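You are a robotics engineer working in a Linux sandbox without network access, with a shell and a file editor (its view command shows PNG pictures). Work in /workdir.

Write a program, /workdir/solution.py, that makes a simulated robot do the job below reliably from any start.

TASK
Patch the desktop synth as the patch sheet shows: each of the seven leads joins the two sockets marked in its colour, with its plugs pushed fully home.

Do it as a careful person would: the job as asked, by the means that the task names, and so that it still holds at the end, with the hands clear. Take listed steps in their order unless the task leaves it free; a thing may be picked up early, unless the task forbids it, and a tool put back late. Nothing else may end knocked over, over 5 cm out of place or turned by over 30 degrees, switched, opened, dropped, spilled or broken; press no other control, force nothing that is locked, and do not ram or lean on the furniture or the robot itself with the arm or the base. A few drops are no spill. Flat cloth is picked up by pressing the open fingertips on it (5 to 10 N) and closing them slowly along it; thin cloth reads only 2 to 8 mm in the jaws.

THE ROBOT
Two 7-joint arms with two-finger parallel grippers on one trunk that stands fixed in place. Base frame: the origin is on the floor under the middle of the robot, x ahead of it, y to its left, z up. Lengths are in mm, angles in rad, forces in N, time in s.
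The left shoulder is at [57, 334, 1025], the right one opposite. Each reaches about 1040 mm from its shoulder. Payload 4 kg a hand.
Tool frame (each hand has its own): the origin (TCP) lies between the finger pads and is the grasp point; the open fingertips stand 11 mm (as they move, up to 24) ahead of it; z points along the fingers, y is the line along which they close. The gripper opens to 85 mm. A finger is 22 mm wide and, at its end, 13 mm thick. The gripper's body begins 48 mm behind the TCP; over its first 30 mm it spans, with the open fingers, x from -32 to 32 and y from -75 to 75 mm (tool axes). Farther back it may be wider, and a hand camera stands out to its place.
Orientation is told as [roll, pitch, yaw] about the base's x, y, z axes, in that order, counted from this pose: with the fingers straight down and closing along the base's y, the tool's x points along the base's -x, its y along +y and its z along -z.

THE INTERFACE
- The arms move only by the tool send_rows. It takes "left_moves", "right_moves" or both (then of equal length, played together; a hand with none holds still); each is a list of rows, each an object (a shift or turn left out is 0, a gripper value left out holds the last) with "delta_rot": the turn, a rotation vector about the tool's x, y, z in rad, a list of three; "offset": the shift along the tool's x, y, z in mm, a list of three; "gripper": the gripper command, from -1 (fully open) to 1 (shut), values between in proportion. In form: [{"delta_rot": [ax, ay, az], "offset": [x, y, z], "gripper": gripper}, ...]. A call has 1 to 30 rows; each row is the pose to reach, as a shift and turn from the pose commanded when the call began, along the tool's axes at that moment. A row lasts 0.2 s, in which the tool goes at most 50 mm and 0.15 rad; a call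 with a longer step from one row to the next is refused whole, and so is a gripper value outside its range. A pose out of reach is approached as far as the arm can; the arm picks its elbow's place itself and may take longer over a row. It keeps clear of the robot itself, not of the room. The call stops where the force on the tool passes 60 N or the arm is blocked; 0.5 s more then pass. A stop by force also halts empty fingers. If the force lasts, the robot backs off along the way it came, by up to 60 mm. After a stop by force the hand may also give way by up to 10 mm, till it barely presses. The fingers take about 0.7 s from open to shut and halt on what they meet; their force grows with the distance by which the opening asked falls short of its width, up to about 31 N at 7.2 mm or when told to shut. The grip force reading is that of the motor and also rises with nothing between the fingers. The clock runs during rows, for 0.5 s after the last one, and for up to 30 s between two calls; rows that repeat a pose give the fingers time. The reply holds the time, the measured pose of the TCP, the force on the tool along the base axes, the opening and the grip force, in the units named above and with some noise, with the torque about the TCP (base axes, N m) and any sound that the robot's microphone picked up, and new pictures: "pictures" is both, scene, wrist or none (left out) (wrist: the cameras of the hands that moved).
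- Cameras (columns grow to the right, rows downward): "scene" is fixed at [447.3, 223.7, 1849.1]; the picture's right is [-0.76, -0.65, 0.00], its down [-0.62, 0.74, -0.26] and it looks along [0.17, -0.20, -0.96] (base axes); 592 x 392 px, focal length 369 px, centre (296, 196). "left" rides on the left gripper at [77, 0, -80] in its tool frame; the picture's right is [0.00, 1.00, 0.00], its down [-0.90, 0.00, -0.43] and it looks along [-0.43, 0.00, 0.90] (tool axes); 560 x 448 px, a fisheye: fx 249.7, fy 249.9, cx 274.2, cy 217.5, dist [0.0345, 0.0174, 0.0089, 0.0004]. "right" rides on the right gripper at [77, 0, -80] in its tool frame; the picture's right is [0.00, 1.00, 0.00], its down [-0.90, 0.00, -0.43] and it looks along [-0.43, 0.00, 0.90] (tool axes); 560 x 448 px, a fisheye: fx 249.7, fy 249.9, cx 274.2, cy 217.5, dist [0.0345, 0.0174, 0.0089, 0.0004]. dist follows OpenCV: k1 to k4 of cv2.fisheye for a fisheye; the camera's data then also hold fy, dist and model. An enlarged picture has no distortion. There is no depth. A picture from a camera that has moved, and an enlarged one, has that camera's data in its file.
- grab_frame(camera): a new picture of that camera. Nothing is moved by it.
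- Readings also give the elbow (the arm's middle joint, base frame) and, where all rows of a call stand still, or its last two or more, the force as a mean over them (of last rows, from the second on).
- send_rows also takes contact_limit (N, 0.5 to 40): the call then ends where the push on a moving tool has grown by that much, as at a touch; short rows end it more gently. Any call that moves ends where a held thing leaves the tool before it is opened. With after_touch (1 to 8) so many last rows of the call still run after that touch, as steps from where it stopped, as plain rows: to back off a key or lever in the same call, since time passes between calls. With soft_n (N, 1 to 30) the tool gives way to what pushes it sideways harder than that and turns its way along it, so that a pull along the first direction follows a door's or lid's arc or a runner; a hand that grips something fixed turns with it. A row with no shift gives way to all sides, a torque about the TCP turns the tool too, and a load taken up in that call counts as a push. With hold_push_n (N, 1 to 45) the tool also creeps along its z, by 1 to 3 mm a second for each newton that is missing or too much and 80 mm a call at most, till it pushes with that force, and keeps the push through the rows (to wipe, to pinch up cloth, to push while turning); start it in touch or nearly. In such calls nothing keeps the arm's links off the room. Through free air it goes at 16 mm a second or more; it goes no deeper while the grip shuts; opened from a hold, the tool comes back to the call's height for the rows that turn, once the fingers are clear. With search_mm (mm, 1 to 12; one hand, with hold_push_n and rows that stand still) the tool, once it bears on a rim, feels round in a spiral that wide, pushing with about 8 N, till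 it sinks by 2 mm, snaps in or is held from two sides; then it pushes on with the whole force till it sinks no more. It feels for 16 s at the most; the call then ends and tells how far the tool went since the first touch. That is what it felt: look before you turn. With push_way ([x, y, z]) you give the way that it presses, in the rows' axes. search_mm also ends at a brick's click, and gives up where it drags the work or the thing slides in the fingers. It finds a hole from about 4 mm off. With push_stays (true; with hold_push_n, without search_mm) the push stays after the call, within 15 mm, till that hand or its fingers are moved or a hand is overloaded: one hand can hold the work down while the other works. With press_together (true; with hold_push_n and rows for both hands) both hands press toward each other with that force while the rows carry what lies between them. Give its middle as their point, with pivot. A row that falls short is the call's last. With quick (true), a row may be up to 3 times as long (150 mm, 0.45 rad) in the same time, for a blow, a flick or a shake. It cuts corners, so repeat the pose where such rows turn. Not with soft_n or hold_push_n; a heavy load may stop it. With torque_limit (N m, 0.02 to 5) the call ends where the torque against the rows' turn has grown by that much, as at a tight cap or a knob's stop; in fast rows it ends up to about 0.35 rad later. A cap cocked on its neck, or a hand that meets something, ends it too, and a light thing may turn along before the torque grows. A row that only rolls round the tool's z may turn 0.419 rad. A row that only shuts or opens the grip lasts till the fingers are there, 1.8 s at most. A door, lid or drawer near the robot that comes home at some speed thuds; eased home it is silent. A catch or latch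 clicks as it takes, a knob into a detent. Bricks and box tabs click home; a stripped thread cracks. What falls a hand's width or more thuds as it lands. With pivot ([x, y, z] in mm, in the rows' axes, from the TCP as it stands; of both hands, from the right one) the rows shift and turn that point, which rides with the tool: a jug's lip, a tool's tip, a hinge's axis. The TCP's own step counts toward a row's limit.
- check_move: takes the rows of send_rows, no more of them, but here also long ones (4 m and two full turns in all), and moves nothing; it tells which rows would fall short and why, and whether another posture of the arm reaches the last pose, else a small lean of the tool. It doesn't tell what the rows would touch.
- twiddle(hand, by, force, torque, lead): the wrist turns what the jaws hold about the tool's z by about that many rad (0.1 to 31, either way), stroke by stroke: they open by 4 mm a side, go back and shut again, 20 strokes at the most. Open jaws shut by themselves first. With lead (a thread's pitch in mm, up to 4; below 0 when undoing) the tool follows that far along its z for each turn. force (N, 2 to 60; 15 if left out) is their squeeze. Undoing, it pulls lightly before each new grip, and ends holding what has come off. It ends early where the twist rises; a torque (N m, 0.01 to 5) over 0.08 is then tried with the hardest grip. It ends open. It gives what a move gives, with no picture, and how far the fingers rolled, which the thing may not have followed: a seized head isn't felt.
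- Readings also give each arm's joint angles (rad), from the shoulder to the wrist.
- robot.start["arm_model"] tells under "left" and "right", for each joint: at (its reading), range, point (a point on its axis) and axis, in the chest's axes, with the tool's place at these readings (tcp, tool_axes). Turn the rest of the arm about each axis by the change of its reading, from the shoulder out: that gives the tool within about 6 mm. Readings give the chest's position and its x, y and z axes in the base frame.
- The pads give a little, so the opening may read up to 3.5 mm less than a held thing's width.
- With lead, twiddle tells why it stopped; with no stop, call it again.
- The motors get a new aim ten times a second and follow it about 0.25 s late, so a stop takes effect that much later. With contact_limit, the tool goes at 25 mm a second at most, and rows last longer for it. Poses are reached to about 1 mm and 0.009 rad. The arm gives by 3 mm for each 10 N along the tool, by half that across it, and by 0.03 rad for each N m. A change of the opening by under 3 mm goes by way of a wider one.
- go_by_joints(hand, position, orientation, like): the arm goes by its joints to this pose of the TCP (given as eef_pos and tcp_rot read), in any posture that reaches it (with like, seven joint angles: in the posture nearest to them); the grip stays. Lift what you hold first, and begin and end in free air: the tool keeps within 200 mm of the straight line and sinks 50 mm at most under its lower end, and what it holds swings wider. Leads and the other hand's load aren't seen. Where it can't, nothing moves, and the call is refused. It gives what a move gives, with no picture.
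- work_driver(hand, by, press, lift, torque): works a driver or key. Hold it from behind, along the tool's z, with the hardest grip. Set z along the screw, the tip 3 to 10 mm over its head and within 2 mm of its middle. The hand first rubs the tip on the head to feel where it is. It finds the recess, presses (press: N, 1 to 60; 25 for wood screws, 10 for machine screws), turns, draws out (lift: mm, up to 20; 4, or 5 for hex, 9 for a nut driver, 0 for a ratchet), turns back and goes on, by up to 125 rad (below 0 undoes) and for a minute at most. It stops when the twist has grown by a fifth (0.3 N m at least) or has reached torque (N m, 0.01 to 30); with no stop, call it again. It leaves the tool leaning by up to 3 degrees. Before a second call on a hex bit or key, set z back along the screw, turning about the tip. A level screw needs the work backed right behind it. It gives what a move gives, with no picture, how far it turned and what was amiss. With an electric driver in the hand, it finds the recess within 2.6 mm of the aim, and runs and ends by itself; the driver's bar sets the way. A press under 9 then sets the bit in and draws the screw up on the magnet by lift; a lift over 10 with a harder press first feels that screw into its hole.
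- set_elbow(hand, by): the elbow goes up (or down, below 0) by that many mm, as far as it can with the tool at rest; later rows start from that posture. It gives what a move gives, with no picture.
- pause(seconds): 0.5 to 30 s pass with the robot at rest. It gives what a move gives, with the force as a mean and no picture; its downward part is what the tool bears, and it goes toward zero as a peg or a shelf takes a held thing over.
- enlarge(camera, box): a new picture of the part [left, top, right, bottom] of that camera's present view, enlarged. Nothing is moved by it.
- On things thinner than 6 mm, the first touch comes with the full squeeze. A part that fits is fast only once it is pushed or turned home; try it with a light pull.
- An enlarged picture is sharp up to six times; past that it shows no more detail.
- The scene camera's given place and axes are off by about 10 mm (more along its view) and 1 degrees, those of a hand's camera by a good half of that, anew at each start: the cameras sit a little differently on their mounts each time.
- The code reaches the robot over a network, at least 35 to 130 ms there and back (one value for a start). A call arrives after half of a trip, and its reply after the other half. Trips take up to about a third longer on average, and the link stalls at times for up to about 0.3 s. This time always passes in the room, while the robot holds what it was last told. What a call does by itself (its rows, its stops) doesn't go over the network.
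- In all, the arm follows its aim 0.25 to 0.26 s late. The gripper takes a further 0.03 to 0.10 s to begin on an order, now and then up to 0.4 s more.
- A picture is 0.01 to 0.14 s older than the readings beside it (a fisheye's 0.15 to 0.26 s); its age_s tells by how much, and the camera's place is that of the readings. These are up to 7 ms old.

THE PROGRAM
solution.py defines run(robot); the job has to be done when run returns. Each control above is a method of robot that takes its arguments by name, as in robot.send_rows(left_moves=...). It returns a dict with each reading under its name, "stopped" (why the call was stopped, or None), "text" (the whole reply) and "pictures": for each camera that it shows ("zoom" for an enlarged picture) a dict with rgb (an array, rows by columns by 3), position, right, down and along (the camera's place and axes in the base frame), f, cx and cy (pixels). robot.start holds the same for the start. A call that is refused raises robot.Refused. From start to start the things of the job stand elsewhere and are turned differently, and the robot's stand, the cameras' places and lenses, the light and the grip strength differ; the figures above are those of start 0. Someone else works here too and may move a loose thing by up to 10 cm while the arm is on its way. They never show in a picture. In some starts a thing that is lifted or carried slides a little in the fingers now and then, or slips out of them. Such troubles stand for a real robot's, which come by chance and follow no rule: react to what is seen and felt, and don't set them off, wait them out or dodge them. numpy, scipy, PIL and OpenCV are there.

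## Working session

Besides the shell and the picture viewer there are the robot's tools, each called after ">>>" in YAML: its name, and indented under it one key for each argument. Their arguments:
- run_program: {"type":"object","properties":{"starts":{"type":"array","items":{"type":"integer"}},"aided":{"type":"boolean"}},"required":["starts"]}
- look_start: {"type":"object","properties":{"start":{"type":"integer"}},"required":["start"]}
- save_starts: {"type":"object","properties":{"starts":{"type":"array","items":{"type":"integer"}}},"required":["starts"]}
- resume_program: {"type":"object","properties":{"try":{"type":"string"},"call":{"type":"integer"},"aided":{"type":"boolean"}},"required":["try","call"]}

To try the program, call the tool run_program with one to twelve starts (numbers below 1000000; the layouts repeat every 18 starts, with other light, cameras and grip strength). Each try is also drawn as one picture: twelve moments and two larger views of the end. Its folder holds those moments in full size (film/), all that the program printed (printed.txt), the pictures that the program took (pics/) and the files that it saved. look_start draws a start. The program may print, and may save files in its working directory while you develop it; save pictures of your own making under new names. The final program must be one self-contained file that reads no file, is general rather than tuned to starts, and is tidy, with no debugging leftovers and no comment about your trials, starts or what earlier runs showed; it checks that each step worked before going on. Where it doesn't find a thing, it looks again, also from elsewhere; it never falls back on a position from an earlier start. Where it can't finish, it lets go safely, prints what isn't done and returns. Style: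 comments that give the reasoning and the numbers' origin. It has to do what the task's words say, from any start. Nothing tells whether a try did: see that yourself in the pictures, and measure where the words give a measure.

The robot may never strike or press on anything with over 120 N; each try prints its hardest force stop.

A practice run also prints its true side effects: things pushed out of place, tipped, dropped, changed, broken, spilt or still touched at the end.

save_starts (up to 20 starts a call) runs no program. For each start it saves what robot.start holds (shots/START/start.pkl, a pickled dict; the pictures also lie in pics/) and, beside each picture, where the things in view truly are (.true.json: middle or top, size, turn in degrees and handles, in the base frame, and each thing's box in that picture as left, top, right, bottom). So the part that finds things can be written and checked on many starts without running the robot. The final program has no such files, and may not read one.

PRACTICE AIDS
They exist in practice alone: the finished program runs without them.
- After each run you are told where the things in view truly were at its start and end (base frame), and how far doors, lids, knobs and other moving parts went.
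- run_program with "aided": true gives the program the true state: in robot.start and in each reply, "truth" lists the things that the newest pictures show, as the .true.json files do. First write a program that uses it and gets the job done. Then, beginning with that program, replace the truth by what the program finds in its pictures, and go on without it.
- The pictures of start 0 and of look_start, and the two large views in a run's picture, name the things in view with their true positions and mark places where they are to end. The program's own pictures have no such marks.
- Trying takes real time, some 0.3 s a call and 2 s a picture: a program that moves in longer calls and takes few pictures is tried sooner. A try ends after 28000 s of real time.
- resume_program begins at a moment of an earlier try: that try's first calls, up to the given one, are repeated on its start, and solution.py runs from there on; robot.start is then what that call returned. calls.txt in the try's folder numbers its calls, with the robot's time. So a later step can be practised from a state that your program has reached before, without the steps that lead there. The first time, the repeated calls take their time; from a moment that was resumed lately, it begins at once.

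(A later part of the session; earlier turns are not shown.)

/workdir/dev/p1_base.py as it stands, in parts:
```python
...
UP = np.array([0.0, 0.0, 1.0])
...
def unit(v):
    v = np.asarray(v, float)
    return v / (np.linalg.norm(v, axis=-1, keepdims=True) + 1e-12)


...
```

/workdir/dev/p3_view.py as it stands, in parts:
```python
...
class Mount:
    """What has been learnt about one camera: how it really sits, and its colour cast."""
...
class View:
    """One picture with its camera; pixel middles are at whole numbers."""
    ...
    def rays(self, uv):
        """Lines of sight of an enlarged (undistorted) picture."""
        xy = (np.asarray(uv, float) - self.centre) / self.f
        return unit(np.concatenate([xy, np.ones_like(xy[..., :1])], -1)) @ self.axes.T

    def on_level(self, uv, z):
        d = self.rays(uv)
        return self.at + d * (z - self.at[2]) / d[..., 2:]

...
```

View /workdir/v/a.png

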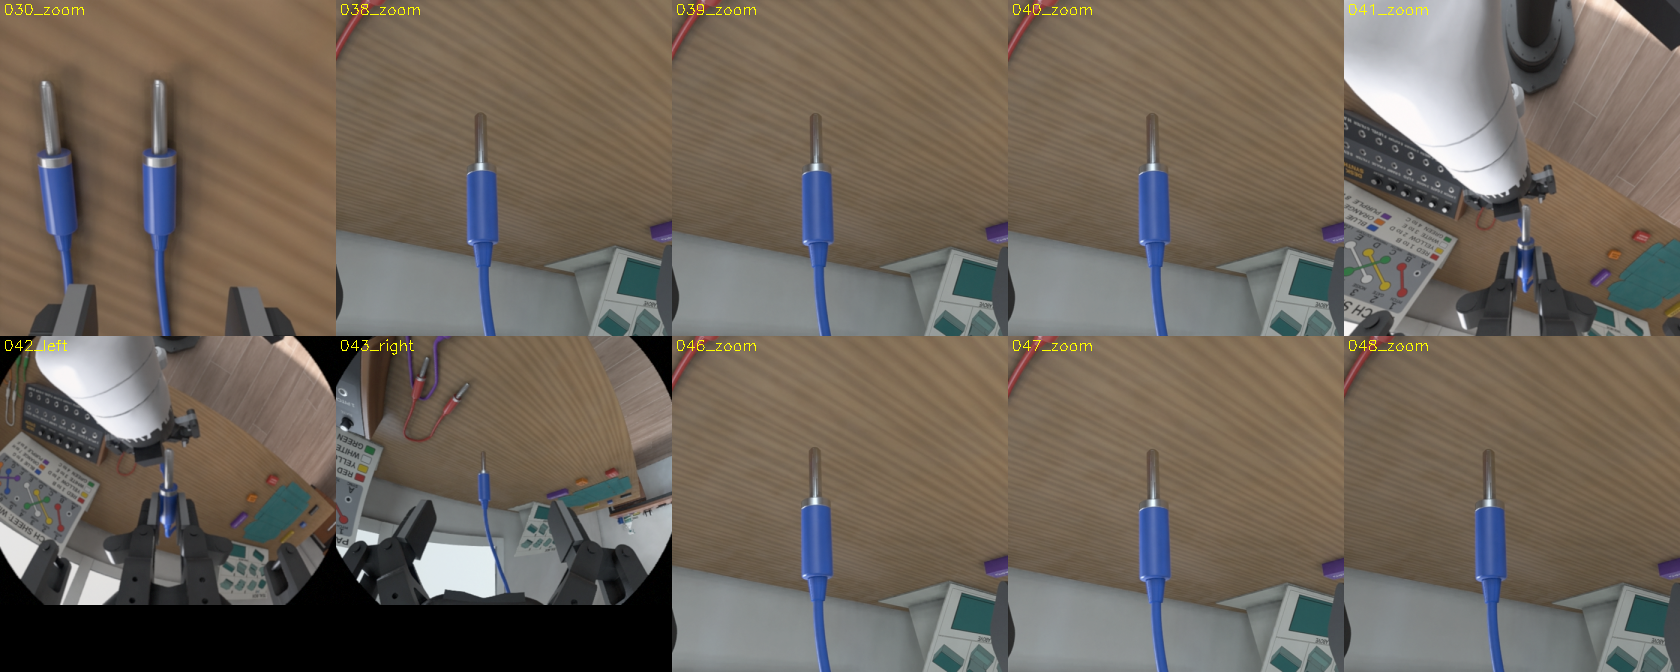

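```bash
cd /workdir; python3 -c "
import cv2,numpy as np,json
R='runs/005_start0/pics/'
a=cv2.imread(R+'038_zoom.png')[170:490,190:300]; b=cv2.imread(R+'030_zoom.png')[120:440,210:320]; c=cv2.imread(R+'041_zoom.png')[300:560,250:360]; c=np.vstack([c,np.zeros((60,110,3),np.uint8)])
cv2.imwrite('v/a.png',cv2.resize(np.hstack([a,b,c]),None,fx=3,fy=3,interpolation=cv2.INTER_CUBIC))
for n in ('038','030'): print(json.load(open(R+n+'_zoom.json')))
"; tail -c 300 runs/005_start0/log.txt; grep '^synth' runs/005_start0/log.txt
```

```text
{'position': [551.6, 191.7, 947.7], 'right': [-0.6439, 0.7651, 0.001], 'down': [0.3755, 0.3148, 0.8717], 'along': [0.6667, 0.5616, -0.49], 'f': 649.2, 'cx': 315.3, 'cy': 251.7, 'age_s': 0.189}
{'position': [578.0, 401.3, 926.7], 'right': [-0.4478, 0.8941, 0.0011], 'down': [0.8074, 0.4038, 0.4303], 'along': [0.3842, 0.1936, -0.9027], 'f': 741.3, 'cx': 250.9, 'cy': 341.4, 'age_s': 0.163}

#34 grab_frame t= {'camera': 'left'}
#35 grab_frame t= {'camera': 'right'}
#36 pause t=59.3 {'seconds': 5}
#37 enlarge t= {'camera': 'right', 'box': [185, 128, 342, 325]}
#38 enlarge t= {'camera': 'right', 'box': [184, 127, 341, 324]}
#39 enlarge t= {'camera': 'right', 'box': [184, 127, 341, 324]}
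synth [718. -68. 795.   0.]
synth [714.3091044669458, -57.81005138553984, 796.2565095208145, 0.03648015543792311] 0.49047989932616753 [[-3.439400111786439, -3.7847646570374547, 0.9854386650399048, -0.3248557592881874, -0.9543585815350135, -1.235087720747981], [7.107593151581384, 0.9682037101563793, 11.120678371163185, 0.9013594741161127, 0.42095979892325625, -0.20225894227112706]]
```

View /workdir/v/a.png

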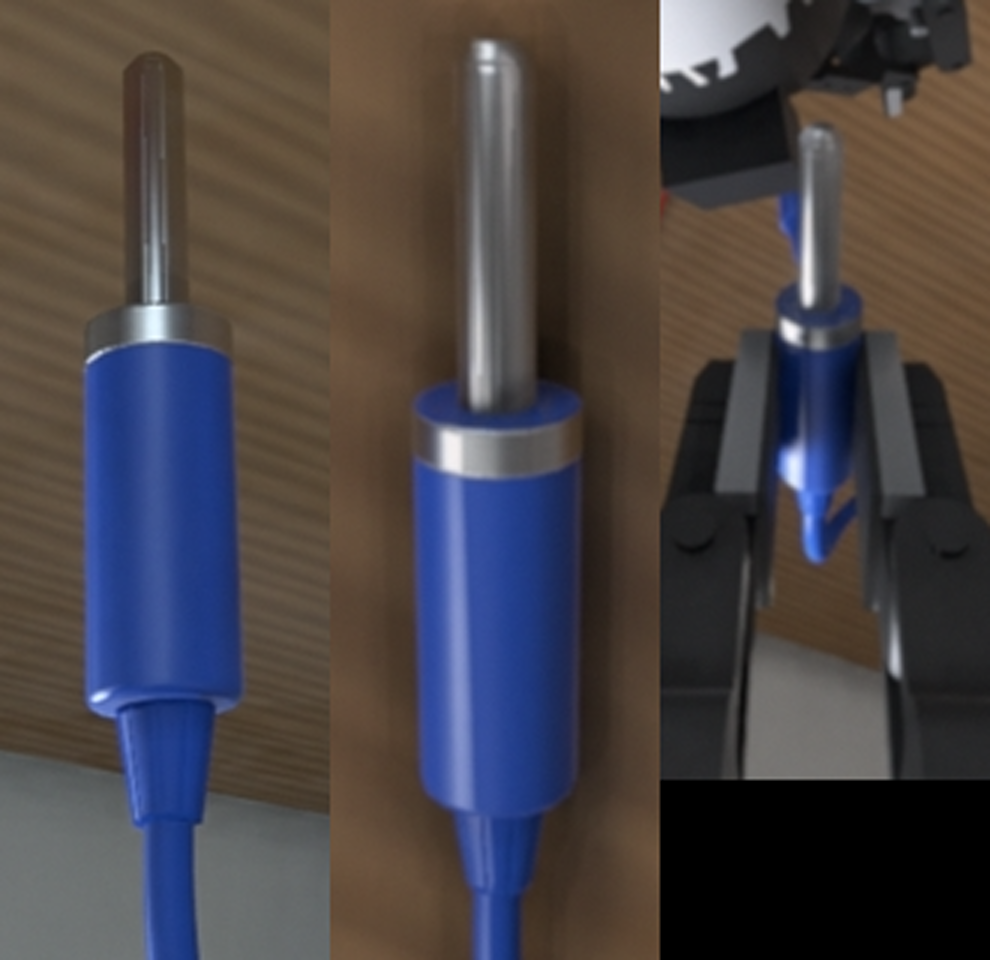

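```bash
cd /workdir/dev; cat > tl.py <<'EOF'
import json,pickle,sys,glob,time,os
for f in ('p1_base','p2_arm','p3_view','p4_plug'):
    if os.path.exists(f'/workdir/dev/{f}.py'): exec(open(f'/workdir/dev/{f}.py').read())
np.set_printoptions(suppress=True,linewidth=200,precision=2)
def load(path,err=None,gain=None):
    d=json.load(open(path+'.json')); d['rgb']=cv2.imread(path+'.png')[...,::-1].copy(); m=Mount()
    if err is not None: m.error=np.array(err)
    if gain is not None: m.gain=np.array(gain)
    return View(d,m)
def show(name,im): cv2.imwrite(f'/workdir/v/{name}.png',np.clip(im,0,255).astype(np.uint8)[...,::-1] if im.ndim==3 else np.clip(im,0,255).astype(np.uint8))
def tri(vs,uvs):
    rs=[(v.at,v.rays(uv)) for v,uv in zip(vs,uvs)]
    M=sum(np.eye(3)-np.outer(d,d) for o,d in rs); b=sum((np.eye(3)-np.outer(d,d))@o for o,d in rs); return np.linalg.solve(M,b)
EOF
cat > t6.py <<'EOF'
exec(open('tl.py').read())
EL=[-3.44,-3.78,0.99,-0.325,-0.954,-1.235]; ER=[7.11,0.97,11.12,0.90,0.42,-0.20]
v=load('../runs/005_start0/pics/030_zoom',EL)
px=lambda x,y:np.array([210+(x-330)/3-0.5,120+y/3-0.5])
pts={'tip':(495,37,747),'shoulder_top':(497,428,754),'collar_rear':(497,478,754),'faceL':(413,410,747),'faceR':(583,410,747),'rearL':(423,790,747),'rearR':(578,790,747),'rear_top':(500,816,754),'relief_end':(497,892,750),'pinL':(458,250,747),'pinR':(533,250,747),'cabL':(472,940,747),'cabR':(522,940,747)}
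d=unit([636-668,430-446,0]); n=np.cross(UP,d)
for k,(x,y,z) in pts.items():
    P=v.on_level(px(x,y),z)-[636,430,747]; print(k,round(P@d,1),round(P@n,1))
a=load('../runs/004_start0/pics/006_zoom',ER); b=load('../runs/004_start0/pics/004_zoom',ER)
show('a',cv2.resize(np.hstack([a.rgb[150:450,60:440],b.rgb[260:560,40:420]]),None,fx=2,fy=2,interpolation=cv2.INTER_CUBIC)*1.3)
EOF
python3 t6.py
```

```text
tip 36.7 1.9
shoulder_top 7.1 1.3
collar_rear 2.8 1.2
faceL 6.1 8.3
faceR 6.3 -5.9
rearL -30.2 7.4
rearR -30.0 -6.7
rear_top -28.8 0.5
relief_end -39.1 0.5
pinL 19.8 4.6
pinR 19.9 -1.4
cabL -46.2 2.7
cabR -46.1 -1.9
```

View /workdir/v/a.png

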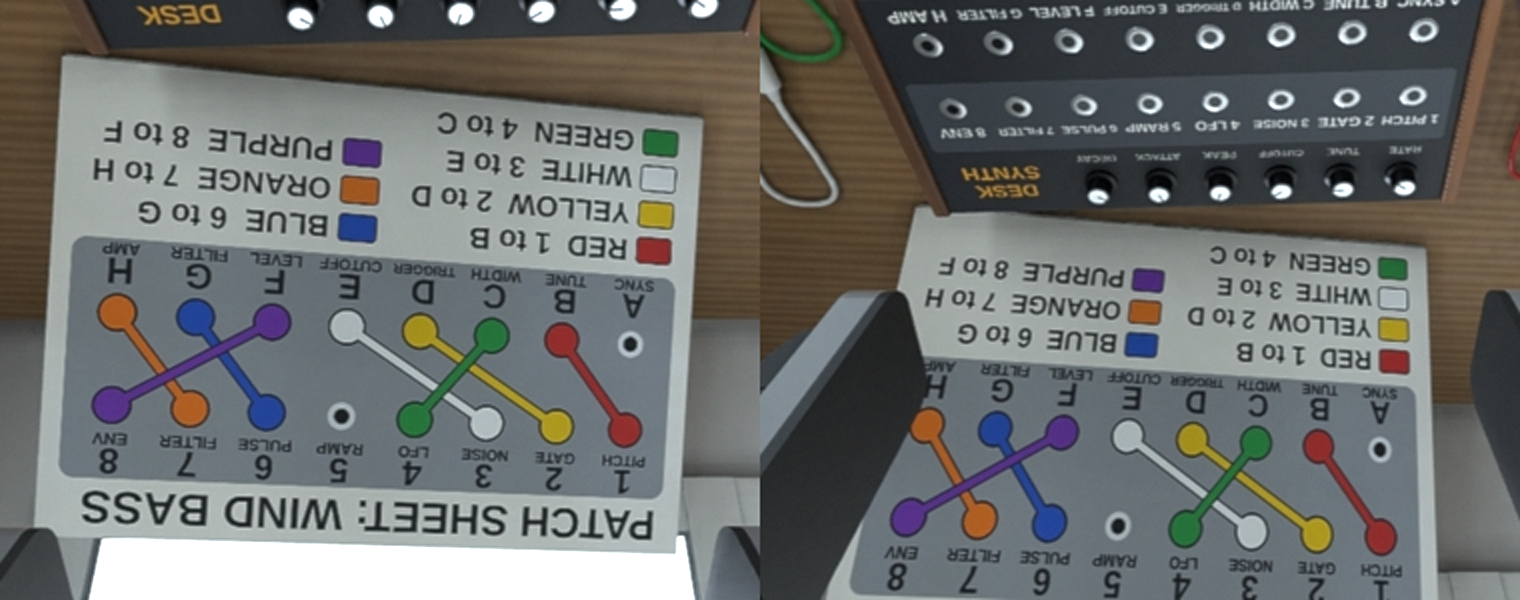

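```bash
cd /workdir; ls dev runs; cat dev/p1_base.py dev/p2_arm.py
```

```text
dev:
cam0.py
dbg.py
e1.py
e2.py
e3.py
kin0.py
lib0.py
mont.py
p1_base.py
p2_arm.py
p3_view.py
p5_move.py
p6_survey.py
t1.py
t2.py
t3.py
t4.py
t5.py
t6.py
tl.py
vis0.py

runs:
002_start0
003_start0
004_start0
004_start13
004_start15
004_start16
005_start0
import itertools

import cv2
import numpy as np
from scipy import ndimage
from scipy.optimize import least_squares
from scipy.spatial.transform import Rotation

HANDS = ("left", "right")
OTHER = {"left": "right", "right": "left"}
SIDE = {"left": 1.0, "right": -1.0}
UP = np.array([0.0, 0.0, 1.0])
TOOL_ZERO = np.diag([-1.0, 1.0, -1.0])     # tool axes at roll = pitch = yaw = 0

# Sizes of the things, in mm, measured in close-up pictures.
PITCH, ROW_GAP = 40.0, 46.0                # grid of the sockets
PANEL_HEIGHT = 55.0                        # socket rings above the desk
SYNTH_BOX = (-55.0, 112.0, 182.0)          # front, back, half width, from the grid's middle
DESK_GUESS = 740.0                         # desk height; only a seed, the panel is measured


class Trouble(Exception):
    """A step did not work; the message says what was seen or felt."""


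# --------------------------------------------------------------------------- geometry

def unit(v):
    v = np.asarray(v, float)
    return v / (np.linalg.norm(v, axis=-1, keepdims=True) + 1e-12)


def turn(rotvec):
    return Rotation.from_rotvec(np.asarray(rotvec, float)).as_matrix()


def rotvec(R):
    return Rotation.from_matrix(R).as_rotvec()


def level(angle):
    """Horizontal unit vector with this heading."""
    return np.array([np.cos(angle), np.sin(angle), 0.0])


def tool_axes(lean, heading, roll=0.0):
    """Fingers leaning from straight down toward `heading` (degrees), camera on the near side."""
    lean, heading, roll = np.radians([lean, heading, roll])
    return turn(heading * UP) @ turn([0, -lean, 0]) @ TOOL_ZERO @ turn(roll * UP)


def swing(a, b):
    """Smallest rotation that takes direction a to direction b."""
    axis = np.cross(a, b)
    return turn(unit(axis) * np.arctan2(np.linalg.norm(axis), np.dot(a, b)))


def corners(centre, *half):
    return np.asarray(centre, float) + np.array(list(itertools.product((-1, 1), repeat=3))) * half


def socket_grid(pose, scale=1.0):
    """The 16 sockets for a synth pose (x, y, z, yaw): 1 to 8 (back row), then A to H."""
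    local = [[(0.5 - row) * ROW_GAP, (3.5 - col) * PITCH, 0.0] for row in (0, 1) for col in range(8)]
    return scale * np.array(local) @ turn(pose[3] * UP).T + pose[:3]


# --------------------------------------------------------------------------- arm model

# Balls (x, y, z, radius; tool frame) that cover the hand behind the fingertips:
# knuckles, gripper body, cameras and wrist.
HAND_BALLS = np.array([
    [0, 30, -20, 18], [0, -30, -20, 18], [0, 46, -55, 22], [0, -46, -55, 22],
    [0, 0, -78, 38], [0, 0, -118, 44], [0, 0, -160, 46], [0, 0, -205, 46], [0, 0, -255, 48],
    [77, 0, -88, 24], [56, 26, -150, 24], [56, -26, -150, 24]], float)
ARM_RADII = np.array([62.0, 50, 48, 48, 50, 66, 52, 52, 52])     # wrist ... elbow ... upper arm
RADII = np.r_[HAND_BALLS[:, 3], ARM_RADII]


def about_z(a):
    return turn(np.multiply.outer(a, UP))


def about_y(a):
    return turn(np.multiply.outer(a, [0.0, 1.0, 0.0]))


def zyz(R):
    return (np.arctan2(R[..., 1, 2], R[..., 0, 2]), np.arccos(np.clip(R[..., 2, 2], -1, 1)),
            np.arctan2(R[..., 2, 1], -R[..., 2, 0]))


class Arm:
    """The arm as a ball-hinge-ball chain. That is within 20 mm of the real one, which is
    enough to choose a posture and to keep the links off the room."""

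    def __init__(self, model, chest):
        points, axes = np.array(model["point"]), unit(model["axis"])
        R, upright = np.eye(3), []
        for axis, reading in zip(axes, model["at"]):     # undo the readings: the arm stands upright
            upright.append(R @ axis)
            R = R @ turn(-reading * axis)
        self.signs = np.sign([a[2 - i % 2] for i, a in enumerate(upright)])
        self.mount = Rotation.from_matrix(R @ np.array(model["tool_axes"]).T).as_matrix()
        self.limits = np.array(model["range"])
        self.shoulder = points[1] + chest
        self.upper = np.linalg.norm(points[3] - points[1])
        self.fore = np.linalg.norm(points[5] - points[3])
        self.hand = np.linalg.norm(model["tcp"] - points[5])

    def forward(self, q):
        """Elbow, wrist, TCP and tool axes for rows of joint angles."""
        t = (np.atleast_2d(q) * self.signs).T
        R = about_z(t[0]) @ about_y(t[1]) @ about_z(t[2])
        elbow = self.shoulder + self.upper * R[..., 2]
        R = R @ about_y(t[3])
        wrist = elbow + self.fore * R[..., 2]
        R = R @ about_z(t[4]) @ about_y(t[5]) @ about_z(t[6])
        return elbow, wrist, wrist + self.hand * R[..., 2], R @ self.mount

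    def balls(self, q):
        elbow, wrist, p, R = self.forward(q)
        links = [wrist + (elbow - wrist) * k for k in np.linspace(0, 1, 6)]
        links += [elbow + (self.shoulder - elbow) * k for k in (0.2, 0.4, 0.6)]
        hand = p[:, None] + HAND_BALLS[:, :3] @ R.transpose(0, 2, 1)
        return np.concatenate([hand, np.stack(links, 1)], 1)

    def postures(self, p, R):
        """Joint angles that reach a pose, one row for each swivel of the raised elbow."""
        reach = p - self.hand * R[:, 2] - self.shoulder
        d = np.linalg.norm(reach)
        if not 300 < d < self.upper + self.fore - 6:
            return np.zeros((0, 7))
        n = reach / d
        ahead = (d * d + self.upper ** 2 - self.fore ** 2) / (2 * d)
        high = unit(UP - n * n[2])
        swivel = np.radians(np.arange(-80, 81, 5.0))[:, None]
        out = np.cos(swivel) * high + np.sin(swivel) * np.cross(n, high)
        upper = unit(ahead * n + np.sqrt(self.upper ** 2 - ahead ** 2) * out)
        fore = unit(reach - self.upper * upper)
        hinge = unit(np.cross(upper, fore))
        first = np.stack([np.cross(hinge, upper), hinge, upper], -1)
        bend = np.arccos(np.clip(np.sum(upper * fore, 1), -1, 1))
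        rest = (first @ about_y(bend)).transpose(0, 2, 1) @ R @ self.mount.T
        q = np.column_stack([*zyz(first), bend, *zyz(rest)]) * self.signs
        return q[self.slack(q)[:, [0, 1, 2, 4, 5, 6]].min(1) > 0.12]

    def slack(self, q):
        return np.minimum(q - self.limits[:, 0], self.limits[:, 1] - q)

    def strain(self, q):
        """Grows near joint ends, near stretched or lined-up joints and with a twisted upper arm."""
        return (2 * np.sum(np.maximum(0, 0.5 - self.slack(q)) ** 2, 1)
                + 6 * np.maximum(0, 0.55 - q[:, 5]) ** 2 + 6 * np.maximum(0, 0.45 - q[:, 1]) ** 2
                + 0.08 * q[:, 2] ** 2 + 0.05 * q[:, 4] ** 2)


class Room:
    """What the arms have to keep clear of. The first values are cautious stand-ins that
    the survey replaces."""

    def __init__(self):
        self.desk = DESK_GUESS
        self.front = 480.0                 # x of the desk's near edge
        self.walls = [-440.0, 900.0]       # y of the desk's right and left end
        self.synth = None                  # x, y, z, yaw of the socket grid
        self.sheet = None                  # middle, axes (across, up, normal) and half sizes

    def to_synth(self, P):
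        return (P - self.synth[:3]) @ turn(self.synth[3] * UP)

    def synth_distance(self, P, top=0.0):
        front, back, half = SYNTH_BOX
        x, y, z = np.moveaxis(self.to_synth(P), -1, 0)
        gaps = np.stack([np.maximum(front - x, x - back), abs(y) - half, z - top])
        return np.linalg.norm(np.maximum(gaps, 0), axis=0) + np.minimum(gaps.max(0), 0)

    def distance(self, P):
        x, y, z = np.moveaxis(P, -1, 0)
        gaps = [np.hypot(np.maximum(self.front - x, 0), np.maximum(z - self.desk, 0)),
                y - self.walls[0], self.walls[1] - y]
        if self.synth is not None:
            gaps.append(self.synth_distance(P))
        if self.sheet is not None:
            middle, axes, half = self.sheet
            gaps.append(np.linalg.norm(np.maximum(abs((P - middle) @ axes) - half, 0), axis=-1))
        return np.min(gaps, axis=0)
```

```bash
cd /workdir; cat dev/p3_view.py dev/p5_move.py
```

```text
# --------------------------------------------------------------------------- pictures

# A hand camera's nominal place and axes (columns: right, down, along) in the tool frame.
CAMERA_AT = np.array([77.0, 0.0, -80.0])
CAMERA_AXES = np.array([[0, -0.9024, -0.4309], [1, 0, 0], [0, -0.4309, 0.9024]])


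class Mount:
    """What has been learnt about one camera: how it really sits, and its colour cast."""

    def __init__(self):
        self.error = np.zeros(6)           # shift (mm) and turn (1/100 rad) in the camera's axes
        self.gain = np.ones(3)


class View:
    """One picture with its camera; pixel middles are at whole numbers."""

    def __init__(self, data, mount):
        self.rgb, self.mount = data["rgb"], mount
        self.given_at = np.asarray(data["position"], float)
        self.given_axes = Rotation.from_matrix(
            np.column_stack([data["right"], data["down"], data["along"]])).as_matrix()
        self.f = np.array([data["f"], data.get("fy", data["f"])])
        self.centre = np.array([data["cx"], data["cy"]]) - 0.5
        self.dist = data.get("dist")
        self.update()

    def update(self):
        self.at = self.given_at + self.given_axes @ self.mount.error[:3]
        self.axes = self.given_axes @ turn(self.mount.error[3:] / 100)

    def tool_pose(self):
        R = self.given_axes @ Rotation.from_matrix(CAMERA_AXES).as_matrix().T
        return self.given_at - R @ CAMERA_AT, R

    def project(self, P):
        d = (np.asarray(P, float) - self.at) @ self.axes
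        if self.dist is None:
            return self.centre + self.f * d[..., :2] / np.maximum(d[..., 2:], 1e-3)
        angle = np.arctan2(np.hypot(d[..., :1], d[..., 1:2]), d[..., 2:])
        bent = angle * (1 + sum(k * angle ** (2 * i + 2) for i, k in enumerate(self.dist)))
        return self.centre + self.f * bent * unit(d[..., :2])

    def rays(self, uv):
        """Lines of sight of an enlarged (undistorted) picture."""
        xy = (np.asarray(uv, float) - self.centre) / self.f
        return unit(np.concatenate([xy, np.ones_like(xy[..., :1])], -1)) @ self.axes.T

    def on_level(self, uv, z):
        d = self.rays(uv)
        return self.at + d * (z - self.at[2]) / d[..., 2:]

    def sees(self, P, border=2):
        uv = self.project(P)
        return np.all((uv > border) & (uv < np.array(self.rgb.shape[1::-1]) - 1 - border), -1)

    def sample(self, image, P):
        """Values of `image` (laid out like the picture) at a 2-D array of points."""
        uv = np.clip(self.project(P), -10, 1e4).astype(np.float32)
        return cv2.remap(image, uv[..., 0], uv[..., 1], cv2.INTER_LINEAR)

    def balanced(self):
        return self.rgb.astype(np.float32) * self.mount.gain.astype(np.float32)

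    def log_grey(self):
        return np.log(self.rgb.astype(np.float32).mean(-1) + 12)


def level_grid(x0, x1, y0, y1, z, step):
    x, y = np.meshgrid(np.arange(x0, x1, step), np.arange(y0, y1, step), indexing="ij")
    return np.stack([x, y, np.full_like(x, z, dtype=float)], -1)


def camera_pose(target, distance, R, above=0.0):
    """TCP from which the camera has `target` that far away, `above` rad over its axis."""
    sight = R @ CAMERA_AXES @ [0, -np.sin(above), np.cos(above)]
    return np.asarray(target, float) - distance * sight - R @ CAMERA_AT


# --------------------------------------------------------------------------- the sockets

def find_sockets(view, z, region):
    """Best match of the 2 x 8 grid of bright rings: (score from 0 to 1, the 16 places)."""
    points = level_grid(*region, z, 1.0)
    grey = view.sample(view.log_grey(), points)
    radius = np.hypot(*np.mgrid[-11:12, -11:12])
    ring = np.clip(np.minimum(radius - 3.2, 8.6 - radius), 0, 1).astype(np.float32)
    match = cv2.matchTemplate(np.pad(grey, 11, mode="edge"), ring, cv2.TM_CCOEFF_NORMED)
    match = np.clip(np.nan_to_num(match), 0, 1) ** 2 * view.sees(points, 8)
    match = cv2.GaussianBlur(cv2.dilate(match, np.ones((3, 3))), (0, 0), 1.0)
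    (rows, cols), pad = match.shape, 180
    padded, best = np.pad(match, pad), (-1.0, None)
    for yaw in np.radians(np.arange(-25, 26)):
        for scale in np.arange(0.92, 1.09, 0.02):      # an uncalibrated camera misjudges the height
            steps = np.round(socket_grid(np.array([0, 0, 0, yaw]), scale)[:, :2]).astype(int) + pad
            total = sum(padded[a:a + rows:2, b:b + cols:2] for a, b in steps) / 16
            if total.max() > best[0]:
                i, j = np.unravel_index(total.argmax(), total.shape)
                best = (total.max(), socket_grid(np.r_[points[2 * i, 2 * j], yaw], scale))
    return best


def ring_pixel(view, grey, guess):
    """Middle of the socket ring near `guess`, from its outer edge; None if it is hidden."""
    angles = np.arange(40) * np.pi / 20
    spokes = np.column_stack([np.cos(angles), np.sin(angles), np.zeros(40)])
    terms = np.column_stack([spokes[:, :2], np.ones(40)])
    middle = np.array(guess, float)
    for near, far in ((5, 12), (6, 10.5), (6.5, 10)):
        radii = np.arange(near, far, 0.125)
        points = middle + spokes[:, None] * radii[:, None]
        if not view.sees(points).all():
            return None
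        fall = -ndimage.gaussian_filter1d(view.sample(grey, points), 4, order=1, mode="nearest")
        peak = fall.argmax(1)
        weight = np.clip(fall.max(1) / 0.02, 0, 1) * (peak > 0) * (peak < len(radii) - 1)
        if (weight > 0.5).sum() < 26:
            return None
        w = weight
        for _ in range(4):
            fit = np.linalg.lstsq(terms * w[:, None], radii[peak] * w, rcond=None)[0]
            miss = radii[peak] - terms @ fit
            w = weight / np.hypot(1, miss / 0.3)
        middle[:2] += fit[:2]
    return view.project(middle) if np.median(abs(miss)) < 0.3 and 7.3 < fit[2] < 8.9 else None


def ring_pixels(view, guesses):
    grey = view.log_grey()
    found = {i: ring_pixel(view, grey, guess) for i, guess in enumerate(guesses)}
    return {i: uv for i, uv in found.items() if uv is not None}


def adjust(sightings, synth, mounts):
    """Fit the synth's pose and the cameras' mounting errors to all sightings of rings."""
    # Priors: a mount is off by some 6 mm and 0.01 rad; a ring is measured to 0.3 mm, but the
    # rings of one picture share the error of the arm's pose, so they count for less.
    prior = np.tile([0.12, 0.12, 0.12, 0.7, 0.7, 0.7], len(mounts))

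    def misses(x):
        for k, mount in enumerate(mounts):
            mount.error = x[4 + 6 * k:10 + 6 * k].copy()
        grid, out = socket_grid(x[:4]), [x[4:] * prior]
        for view, rings in sightings:
            view.update()
            seen = view.on_level(list(rings.values()), x[2])
            out.append((seen - grid[list(rings)])[:, :2].ravel())
        return np.concatenate(out)

    start = np.concatenate([synth] + [mount.error for mount in mounts])
    x = least_squares(misses, start, loss="soft_l1", f_scale=0.6).x
    return x[:4], np.sqrt(np.mean(misses(x)[len(prior):] ** 2))


# --------------------------------------------------------------------------- moving

def grip_command(opening):
    return float(np.clip(1 - 2 * opening / 85.0, -1, 1))


class Body:
    """The robot's two arms and cameras, addressed by poses in the base frame."""

    def __init__(self, robot):
        self.robot = robot
        self.state = dict(robot.start)
        chest = np.array(robot.start["chest position"])
        self.arms = {h: Arm(robot.start["arm_model"][h], chest) for h in HANDS}
        self.mounts = {h: Mount() for h in HANDS}
        self.lenses = {h: robot.start["pictures"][h] for h in HANDS}
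        self.poses = {}
        self.room = Room()
        self.note(robot.start)

    def note(self, reply):
        self.state.update(reply)
        for h in HANDS:
            if h + "_eef_pos" in reply:
                R = Rotation.from_euler("xyz", reply[h + "_tcp_rot"]).as_matrix() @ TOOL_ZERO
                self.poses[h] = np.array(reply[h + "_eef_pos"], float), R
        return reply

    def joints(self, h):
        return np.array(self.state[h + "_joint angles"])

    def opening(self, h):
        return self.state[h + "_width"]

    def force(self, h):
        return np.array(self.state[h + "_wrist_force"])

    def wait(self, seconds):
        self.note(self.robot.pause(seconds=seconds))

    # ---- pictures

    def frame(self, h):
        return View(self.robot.grab_frame(camera=h)["pictures"][h], self.mounts[h])

    def look(self, h, points):
        """An enlarged picture from this hand that covers the points."""
        p, R = self.poses[h]
        axes = R @ CAMERA_AXES
        lens = dict(self.lenses[h], position=p + R @ CAMERA_AT,
                    right=axes[:, 0], down=axes[:, 1], along=axes[:, 2])
        uv, size = View(lens, self.mounts[h]).project(points), np.array(lens["rgb"].shape[1::-1])
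        low = np.clip(uv.min(0) - 3, 0, size - 40)
        high = np.clip(uv.max(0) + 3, low + 40, size)
        reply = self.robot.enlarge(camera=h, box=[int(k) for k in (*low, *high)])
        view = View(reply["pictures"]["zoom"], self.mounts[h])
        self.poses[h] = view.tool_pose()   # later and finer than the reading after the move
        return view

    # ---- postures

    def clearance(self, h, q, other=None):
        """For rows of joint angles: the least gap to the room and to the other arm."""
        balls = self.arms[h].balls(q)
        other = self.joints(OTHER[h]) if other is None else other
        gaps = (self.room.distance(balls) - RADII).min(1)
        if len(other):
            others = self.arms[OTHER[h]].balls(other)[0]
            apart = np.linalg.norm(balls[:, :, None] - others, axis=-1) - RADII[:, None] - RADII
            gaps = np.minimum(gaps, apart.min((1, 2)) - 15)
        return gaps

    def posture(self, h, p, R, near=None, other=None, stay=0.03):
        """(cost, joint angles) of the best posture for a pose; the cost is infinite if none is clear.
        `other`: the other arm's joints to keep clear of; () leaves that arm out."""
        arm = self.arms[h]
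        q = arm.postures(np.asarray(p, float), R)
        if not len(q):
            return np.inf, None
        near = self.joints(h) if near is None else near
        gap = self.clearance(h, q, other)
        balls = arm.balls(q)[:, len(HAND_BALLS) + 1:]
        arm_gap = (self.room.distance(balls) - ARM_RADII[1:]).min(1)
        cost = (arm.strain(q) + stay * np.sum((q - near) ** 2, 1) + np.maximum(0, 1 - gap / 30) ** 2
                + 2 * np.maximum(0, 1 - arm_gap / 90) ** 2 + np.maximum(0, 0.6 - q[:, 3]) ** 2 * 4)
        cost[gap < 0] = np.inf
        return cost.min(), q[cost.argmin()]

    def path_gap(self, h, a, b):
        """Clearance on the way between two postures, not counting what the ends lack already."""
        q = a + np.linspace(0, 1, 25)[:, None] * (b - a)
        gap = self.clearance(h, q)
        tcp = self.arms[h].forward(q)[2]
        line = tcp[0] + np.linspace(0, 1, 25)[:, None] * (tcp[-1] - tcp[0])
        stray = np.linalg.norm(tcp - line, axis=1).max() - 150
        sag = min(tcp[0, 2], tcp[-1, 2]) - 30 - tcp[:, 2].min()
        return min(gap.min() - min(gap[0] - 3, gap[-1] - 3, 15), -stray, -sag)

    def jump(self, h, p, R, q=None):
        """Go through free air by the joints, by way of a higher pose if the direct way is not clear."""
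        p, now = np.asarray(p, float), self.joints(h)
        if q is None:
            cost, q = self.posture(h, p, R)
            if not np.isfinite(cost):
                raise Trouble(f"the {h} hand has no clear posture at {p.round()}")
        stops = [(p, R, q)]
        if self.path_gap(h, now, q) < 0:
            ways = []
            middle = (self.poses[h][0] + p) / 2
            for shift in itertools.product((0, -80), (0, -80, 80), (0, 60, 140)):
                for axes in (self.arms[h].forward((now + q) / 2)[3][0], R, self.poses[h][1]):
                    cost, via = self.posture(h, middle + shift, axes, near=(now + q) / 2, stay=0.3)
                    if np.isfinite(cost) and min(self.path_gap(h, now, via), self.path_gap(h, via, q)) >= 0:
                        ways.append((abs(via - now).max() + abs(q - via).max() + cost, len(ways),
                                     (middle + shift, axes, via)))
            if not ways:
                raise Trouble(f"the {h} hand finds no clear way to {p.round()}")
            stops.insert(0, min(ways)[2])
        for place, axes, like in stops:
            angles = Rotation.from_matrix(axes @ TOOL_ZERO).as_euler("xyz")
            try:
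                reply = self.robot.go_by_joints(hand=h, position=place.tolist(),
                                                orientation=angles.tolist(), like=like.tolist())
            except self.robot.Refused as refusal:
                raise Trouble(f"the {h} hand cannot go to {place.round()}: {refusal}")
            if self.note(reply)["stopped"]:
                raise Trouble(reply["stopped"])

    # ---- straight moves

    def glide(self, goals, speed=120.0, opening=None, **options):
        """Move hands in straight lines to {hand: (p, R)}, easing in and out so that a hanging
        plug swings little. `speed` is the mean speed in mm/s. Returns the last reply."""
        starts, spans, seconds = {}, {}, 0.2
        for h, (p, R) in goals.items():
            starts[h] = p0, R0 = self.poses[h]
            spans[h] = np.asarray(p, float) - p0, rotvec(R @ R0.T)
            seconds = max(seconds, np.linalg.norm(spans[h][0]) / min(speed, 150),
                          np.linalg.norm(spans[h][1]) / 0.45)
        count = int(np.ceil(seconds / 0.2))
        shares = (1 - np.cos(np.pi * np.arange(1, count + 1) / count)) / 2
        for chunk in np.array_split(shares, int(np.ceil(count / 30))):
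            moves = {}
            for h, (shift, spin) in spans.items():
                (p0, R0), (p, R) = starts[h], self.poses[h]
                moves[h + "_moves"] = [{"offset": ((p0 + k * shift - p) @ R).tolist(),
                                        "delta_rot": rotvec(R.T @ turn(k * spin) @ R0).tolist()}
                                       for k in chunk]
                if opening is not None:
                    for row in moves[h + "_moves"]:
                        row["gripper"] = grip_command(opening)
            reply = self.note(self.robot.send_rows(**moves, **options))
            if reply["stopped"]:
                break
        return reply

    def shift(self, h, p, R=None, **options):
        return self.glide({h: (p, self.poses[h][1] if R is None else R)}, **options)

    def grip(self, h, opening):
        self.note(self.robot.send_rows(**{h + "_moves": [{"gripper": grip_command(opening)}]}))
        return self.opening(h)
```

```bash
cd /workdir; cat dev/p6_survey.py dev/dbg.py dev/e3.py dev/tl.py dev/mont.py
```

```text
# --------------------------------------------------------------------------- the survey

class Survey(Body):
    """Finds the synth, the walls and the sheet, and calibrates the hand cameras on the sockets."""

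    def rest(self, h):
        """Out of the other hand's way, high over the desk's edge."""
        self.jump(h, [500, 290 if h == "left" else -250, 1080], tool_axes(15, 0))

    def sockets(self):
        return socket_grid(self.room.synth)

    def view_from(self, h, target, distance, leans, headings, above=0.15, rolls=(0,)):
        """Bring the camera to the easiest of several places from which it sees `target`."""
        options = []
        for rank, (lean, heading, roll) in enumerate(itertools.product(leans, headings, rolls)):
            R = tool_axes(lean, heading, roll)
            p = camera_pose(target, distance, R, above)
            cost, q = self.posture(h, p, R)
            options.append((cost + 0.1 * rank, rank, p, R, q))
        for cost, _, p, R, q in sorted(options)[:3]:
            if np.isfinite(cost):
                try:
                    self.jump(h, p, R, q)
                    return True
                except Trouble:
                    continue
        return False

    def find_synth(self):
        """Look along the desk until the grid of sockets is in view."""
        z = self.room.desk + PANEL_HEIGHT
        for h, y, distance in (("right", -30, 400), ("right", -200, 360), ("left", 160, 360)):
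            self.rest(OTHER[h])
            if self.view_from(h, [705, y, z], distance, (15, 25), (0,), above=0.1):
                view = self.look(h, corners([705, y, z], 90, 290, 0))
                score, grid = find_sockets(view, z, (560, 900, y - 400, y + 400))
                rings = ring_pixels(view, grid)
                if score > 0.45 and len(rings) >= 14:
                    across = grid[0] - grid[7]
                    self.room.synth = np.r_[grid.mean(0), np.arctan2(-across[0], across[1])]
                    self.sightings = [(view, rings)]
                    return h
        raise Trouble("the synth was not found")

    def sight_sockets(self, h):
        """Add one picture of the sockets to the calibration."""
        synth = self.room.synth
        view = self.look(h, corners(synth[:3], 45, 175, 0))
        # The uncalibrated camera is off by less than half a pitch; search only that near.
        x, y = synth[:2]
        _, grid = find_sockets(view, synth[2], (x - 60, x + 60, y - 190, y + 190))
        grid -= np.round((grid.mean(0)[1] - y) / PITCH) * (grid[0] - grid[1])
        rings = ring_pixels(view, grid)
        if len(rings) < 10:
            return False
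        self.sightings.append((view, rings))
        self.room.synth, self.misfit = adjust(self.sightings, synth, list(self.mounts.values()))
        return True

    def calibrate(self, h):
        """Views that differ in lean, heading and roll separate the mount's error from the synth's place."""
        inward, seen = -SIDE[h], 0
        for distance, leans, headings, rolls in (
                (290, (10, 20, 28), (0, 15 * inward), (0,)),
                (250, (38, 30), (5 * inward, 20 * inward), (0,)),
                (270, (25, 35), (0, 20 * inward), (-70 * inward, -50 * inward)),
                (260, (35, 25), (45 * inward, 30 * inward), (0,))):
            if self.view_from(h, self.room.synth[:3], distance, leans, headings, rolls=rolls):
                seen += self.sight_sockets(h)
        if seen < 2:
            raise Trouble(f"the {h} camera could not be calibrated")




# ======================= dev only =======================
import pickle as _pk, time as _tm, traceback as _tb
np.set_printoptions(suppress=True, linewidth=220, precision=1)
_LOG = open('log.txt', 'w')
def log(*a):
    print(*a, file=_LOG); _LOG.flush()
class Spy:
    def __init__(s, robot):
        s.r = robot; s.start = robot.start; s.Refused = robot.Refused; s.n = 0; s.calls = []
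    def __getattr__(s, name):
        f = getattr(s.r, name)
        def call(**kw):
            s.n += 1
            try: r = f(**kw)
            except s.Refused as e:
                log('#%d %s REFUSED %s' % (s.n, name, e)); raise
            s.calls.append((s.n, name, kw, {k: v for k, v in r.items() if k != 'pictures'}))
            hs = [h for h in HANDS if h + '_moves' in kw or kw.get('hand') == h]
            opt = {k: v for k, v in kw.items() if not k.endswith('_moves') and k not in ('position', 'orientation', 'like', 'hand')}
            line = '#%d %s t=%s %s' % (s.n, name, r.get('time', ''), opt or '')
            for h in hs:
                if h + '_eef_pos' in r:
                    line += ' | %s %s F%s w%s q%s e%s' % (h[0], r[h + '_eef_pos'], r[h + '_wrist_force'], r[h + '_width'], [round(a, 2) for a in r[h + '_joint angles']], [int(a) for a in r[h + '_elbow']])
            known = ('time', 'left', 'right', 'chest')
            extra = [l for l in r.get('text', '').split('\n') if not l.startswith(known) and name not in ('enlarge', 'grab_frame')]
            if name == 'check_move': extra = [r['text']]
            log(line, *extra)
            return r
        return call
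def run(robot):
    b = Survey(Spy(robot))
    try:
        h = b.find_synth(); log('synth', b.room.synth)
        b.frame(h)
        b.room.walls[0] = b.room.synth[1] - 500
        b.calibrate('right'); b.rest('right'); b.calibrate('left')
        log('synth', b.room.synth.tolist(), b.misfit, [m.error.tolist() for m in b.mounts.values()])
        d = unit([636-668, 430-446, 0]); c = np.array([636, 430, 747.]) - 12 * d
        R = tool_axes(0, np.degrees(np.arctan2(-d[1], -d[0])))
        b.jump('left', c + [0, 0, 100], R); b.grip('left', 36)
        b.look('left', corners(c, 50, 50, 0))
        b.shift('left', c + [0, 0, 18]); b.grip('left', 0)
        b.shift('left', c + [0, 0, 200]); b.shift('left', [620, 270, 1130])
        tail = np.array([620, 270, 1112.]) - 26 * d
        g = tail - 45 * d - [0, 0, 236]
        Rq = tool_axes(35, 40)
        b.jump('right', g - 110 * Rq[:, 2] + [0, 0, -40], Rq)
        for k in range(3): b.look('right', corners(g - [0, 0, 10], 35, 35, 55))
        b.look('left', corners(b.poses['right'][0] - 80 * Rq[:, 2], 90, 90, 90))
        b.frame('left'); b.frame('right')
        b.wait(5)
        for k in range(3): b.look('right', corners(g - [0, 0, 10], 35, 35, 55))
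    except Exception: log(_tb.format_exc())
    _pk.dump(b.robot.calls, open('calls.pkl', 'wb'))
import json,pickle,sys,glob,time,os
for f in ('p1_base','p2_arm','p3_view','p4_plug'):
    if os.path.exists(f'/workdir/dev/{f}.py'): exec(open(f'/workdir/dev/{f}.py').read())
np.set_printoptions(suppress=True,linewidth=200,precision=2)
def load(path,err=None,gain=None):
    d=json.load(open(path+'.json')); d['rgb']=cv2.imread(path+'.png')[...,::-1].copy(); m=Mount()
    if err is not None: m.error=np.array(err)
    if gain is not None: m.gain=np.array(gain)
    return View(d,m)
def show(name,im): cv2.imwrite(f'/workdir/v/{name}.png',np.clip(im,0,255).astype(np.uint8)[...,::-1] if im.ndim==3 else np.clip(im,0,255).astype(np.uint8))
def tri(vs,uvs):
    rs=[(v.at,v.rays(uv)) for v,uv in zip(vs,uvs)]
    M=sum(np.eye(3)-np.outer(d,d) for o,d in rs); b=sum((np.eye(3)-np.outer(d,d))@o for o,d in rs); return np.linalg.solve(M,b)
import sys,cv2,numpy as np
# mont.py out cols scale files...
out,cols,sc=sys.argv[1],int(sys.argv[2]),float(sys.argv[3])
ims=[]
for f in sys.argv[4:]:
    i=cv2.imread(f); i=cv2.resize(i,None,fx=sc,fy=sc,interpolation=cv2.INTER_AREA if sc<1 else cv2.INTER_CUBIC)
    i=np.clip(255*(i/255.)**0.8,0,255).astype(np.uint8)
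    cv2.putText(i,f.split('/')[-1][:-4],(3,14),0,0.5,(0,255,255),1); ims.append(i)
H=max(i.shape[0] for i in ims); W=max(i.shape[1] for i in ims)
rows=(len(ims)+cols-1)//cols
o=np.zeros((rows*H,cols*W,3),np.uint8)
for k,i in enumerate(ims): o[k//cols*H:k//cols*H+i.shape[0],k%cols*W:k%cols*W+i.shape[1]]=i
cv2.imwrite(out,o)
```

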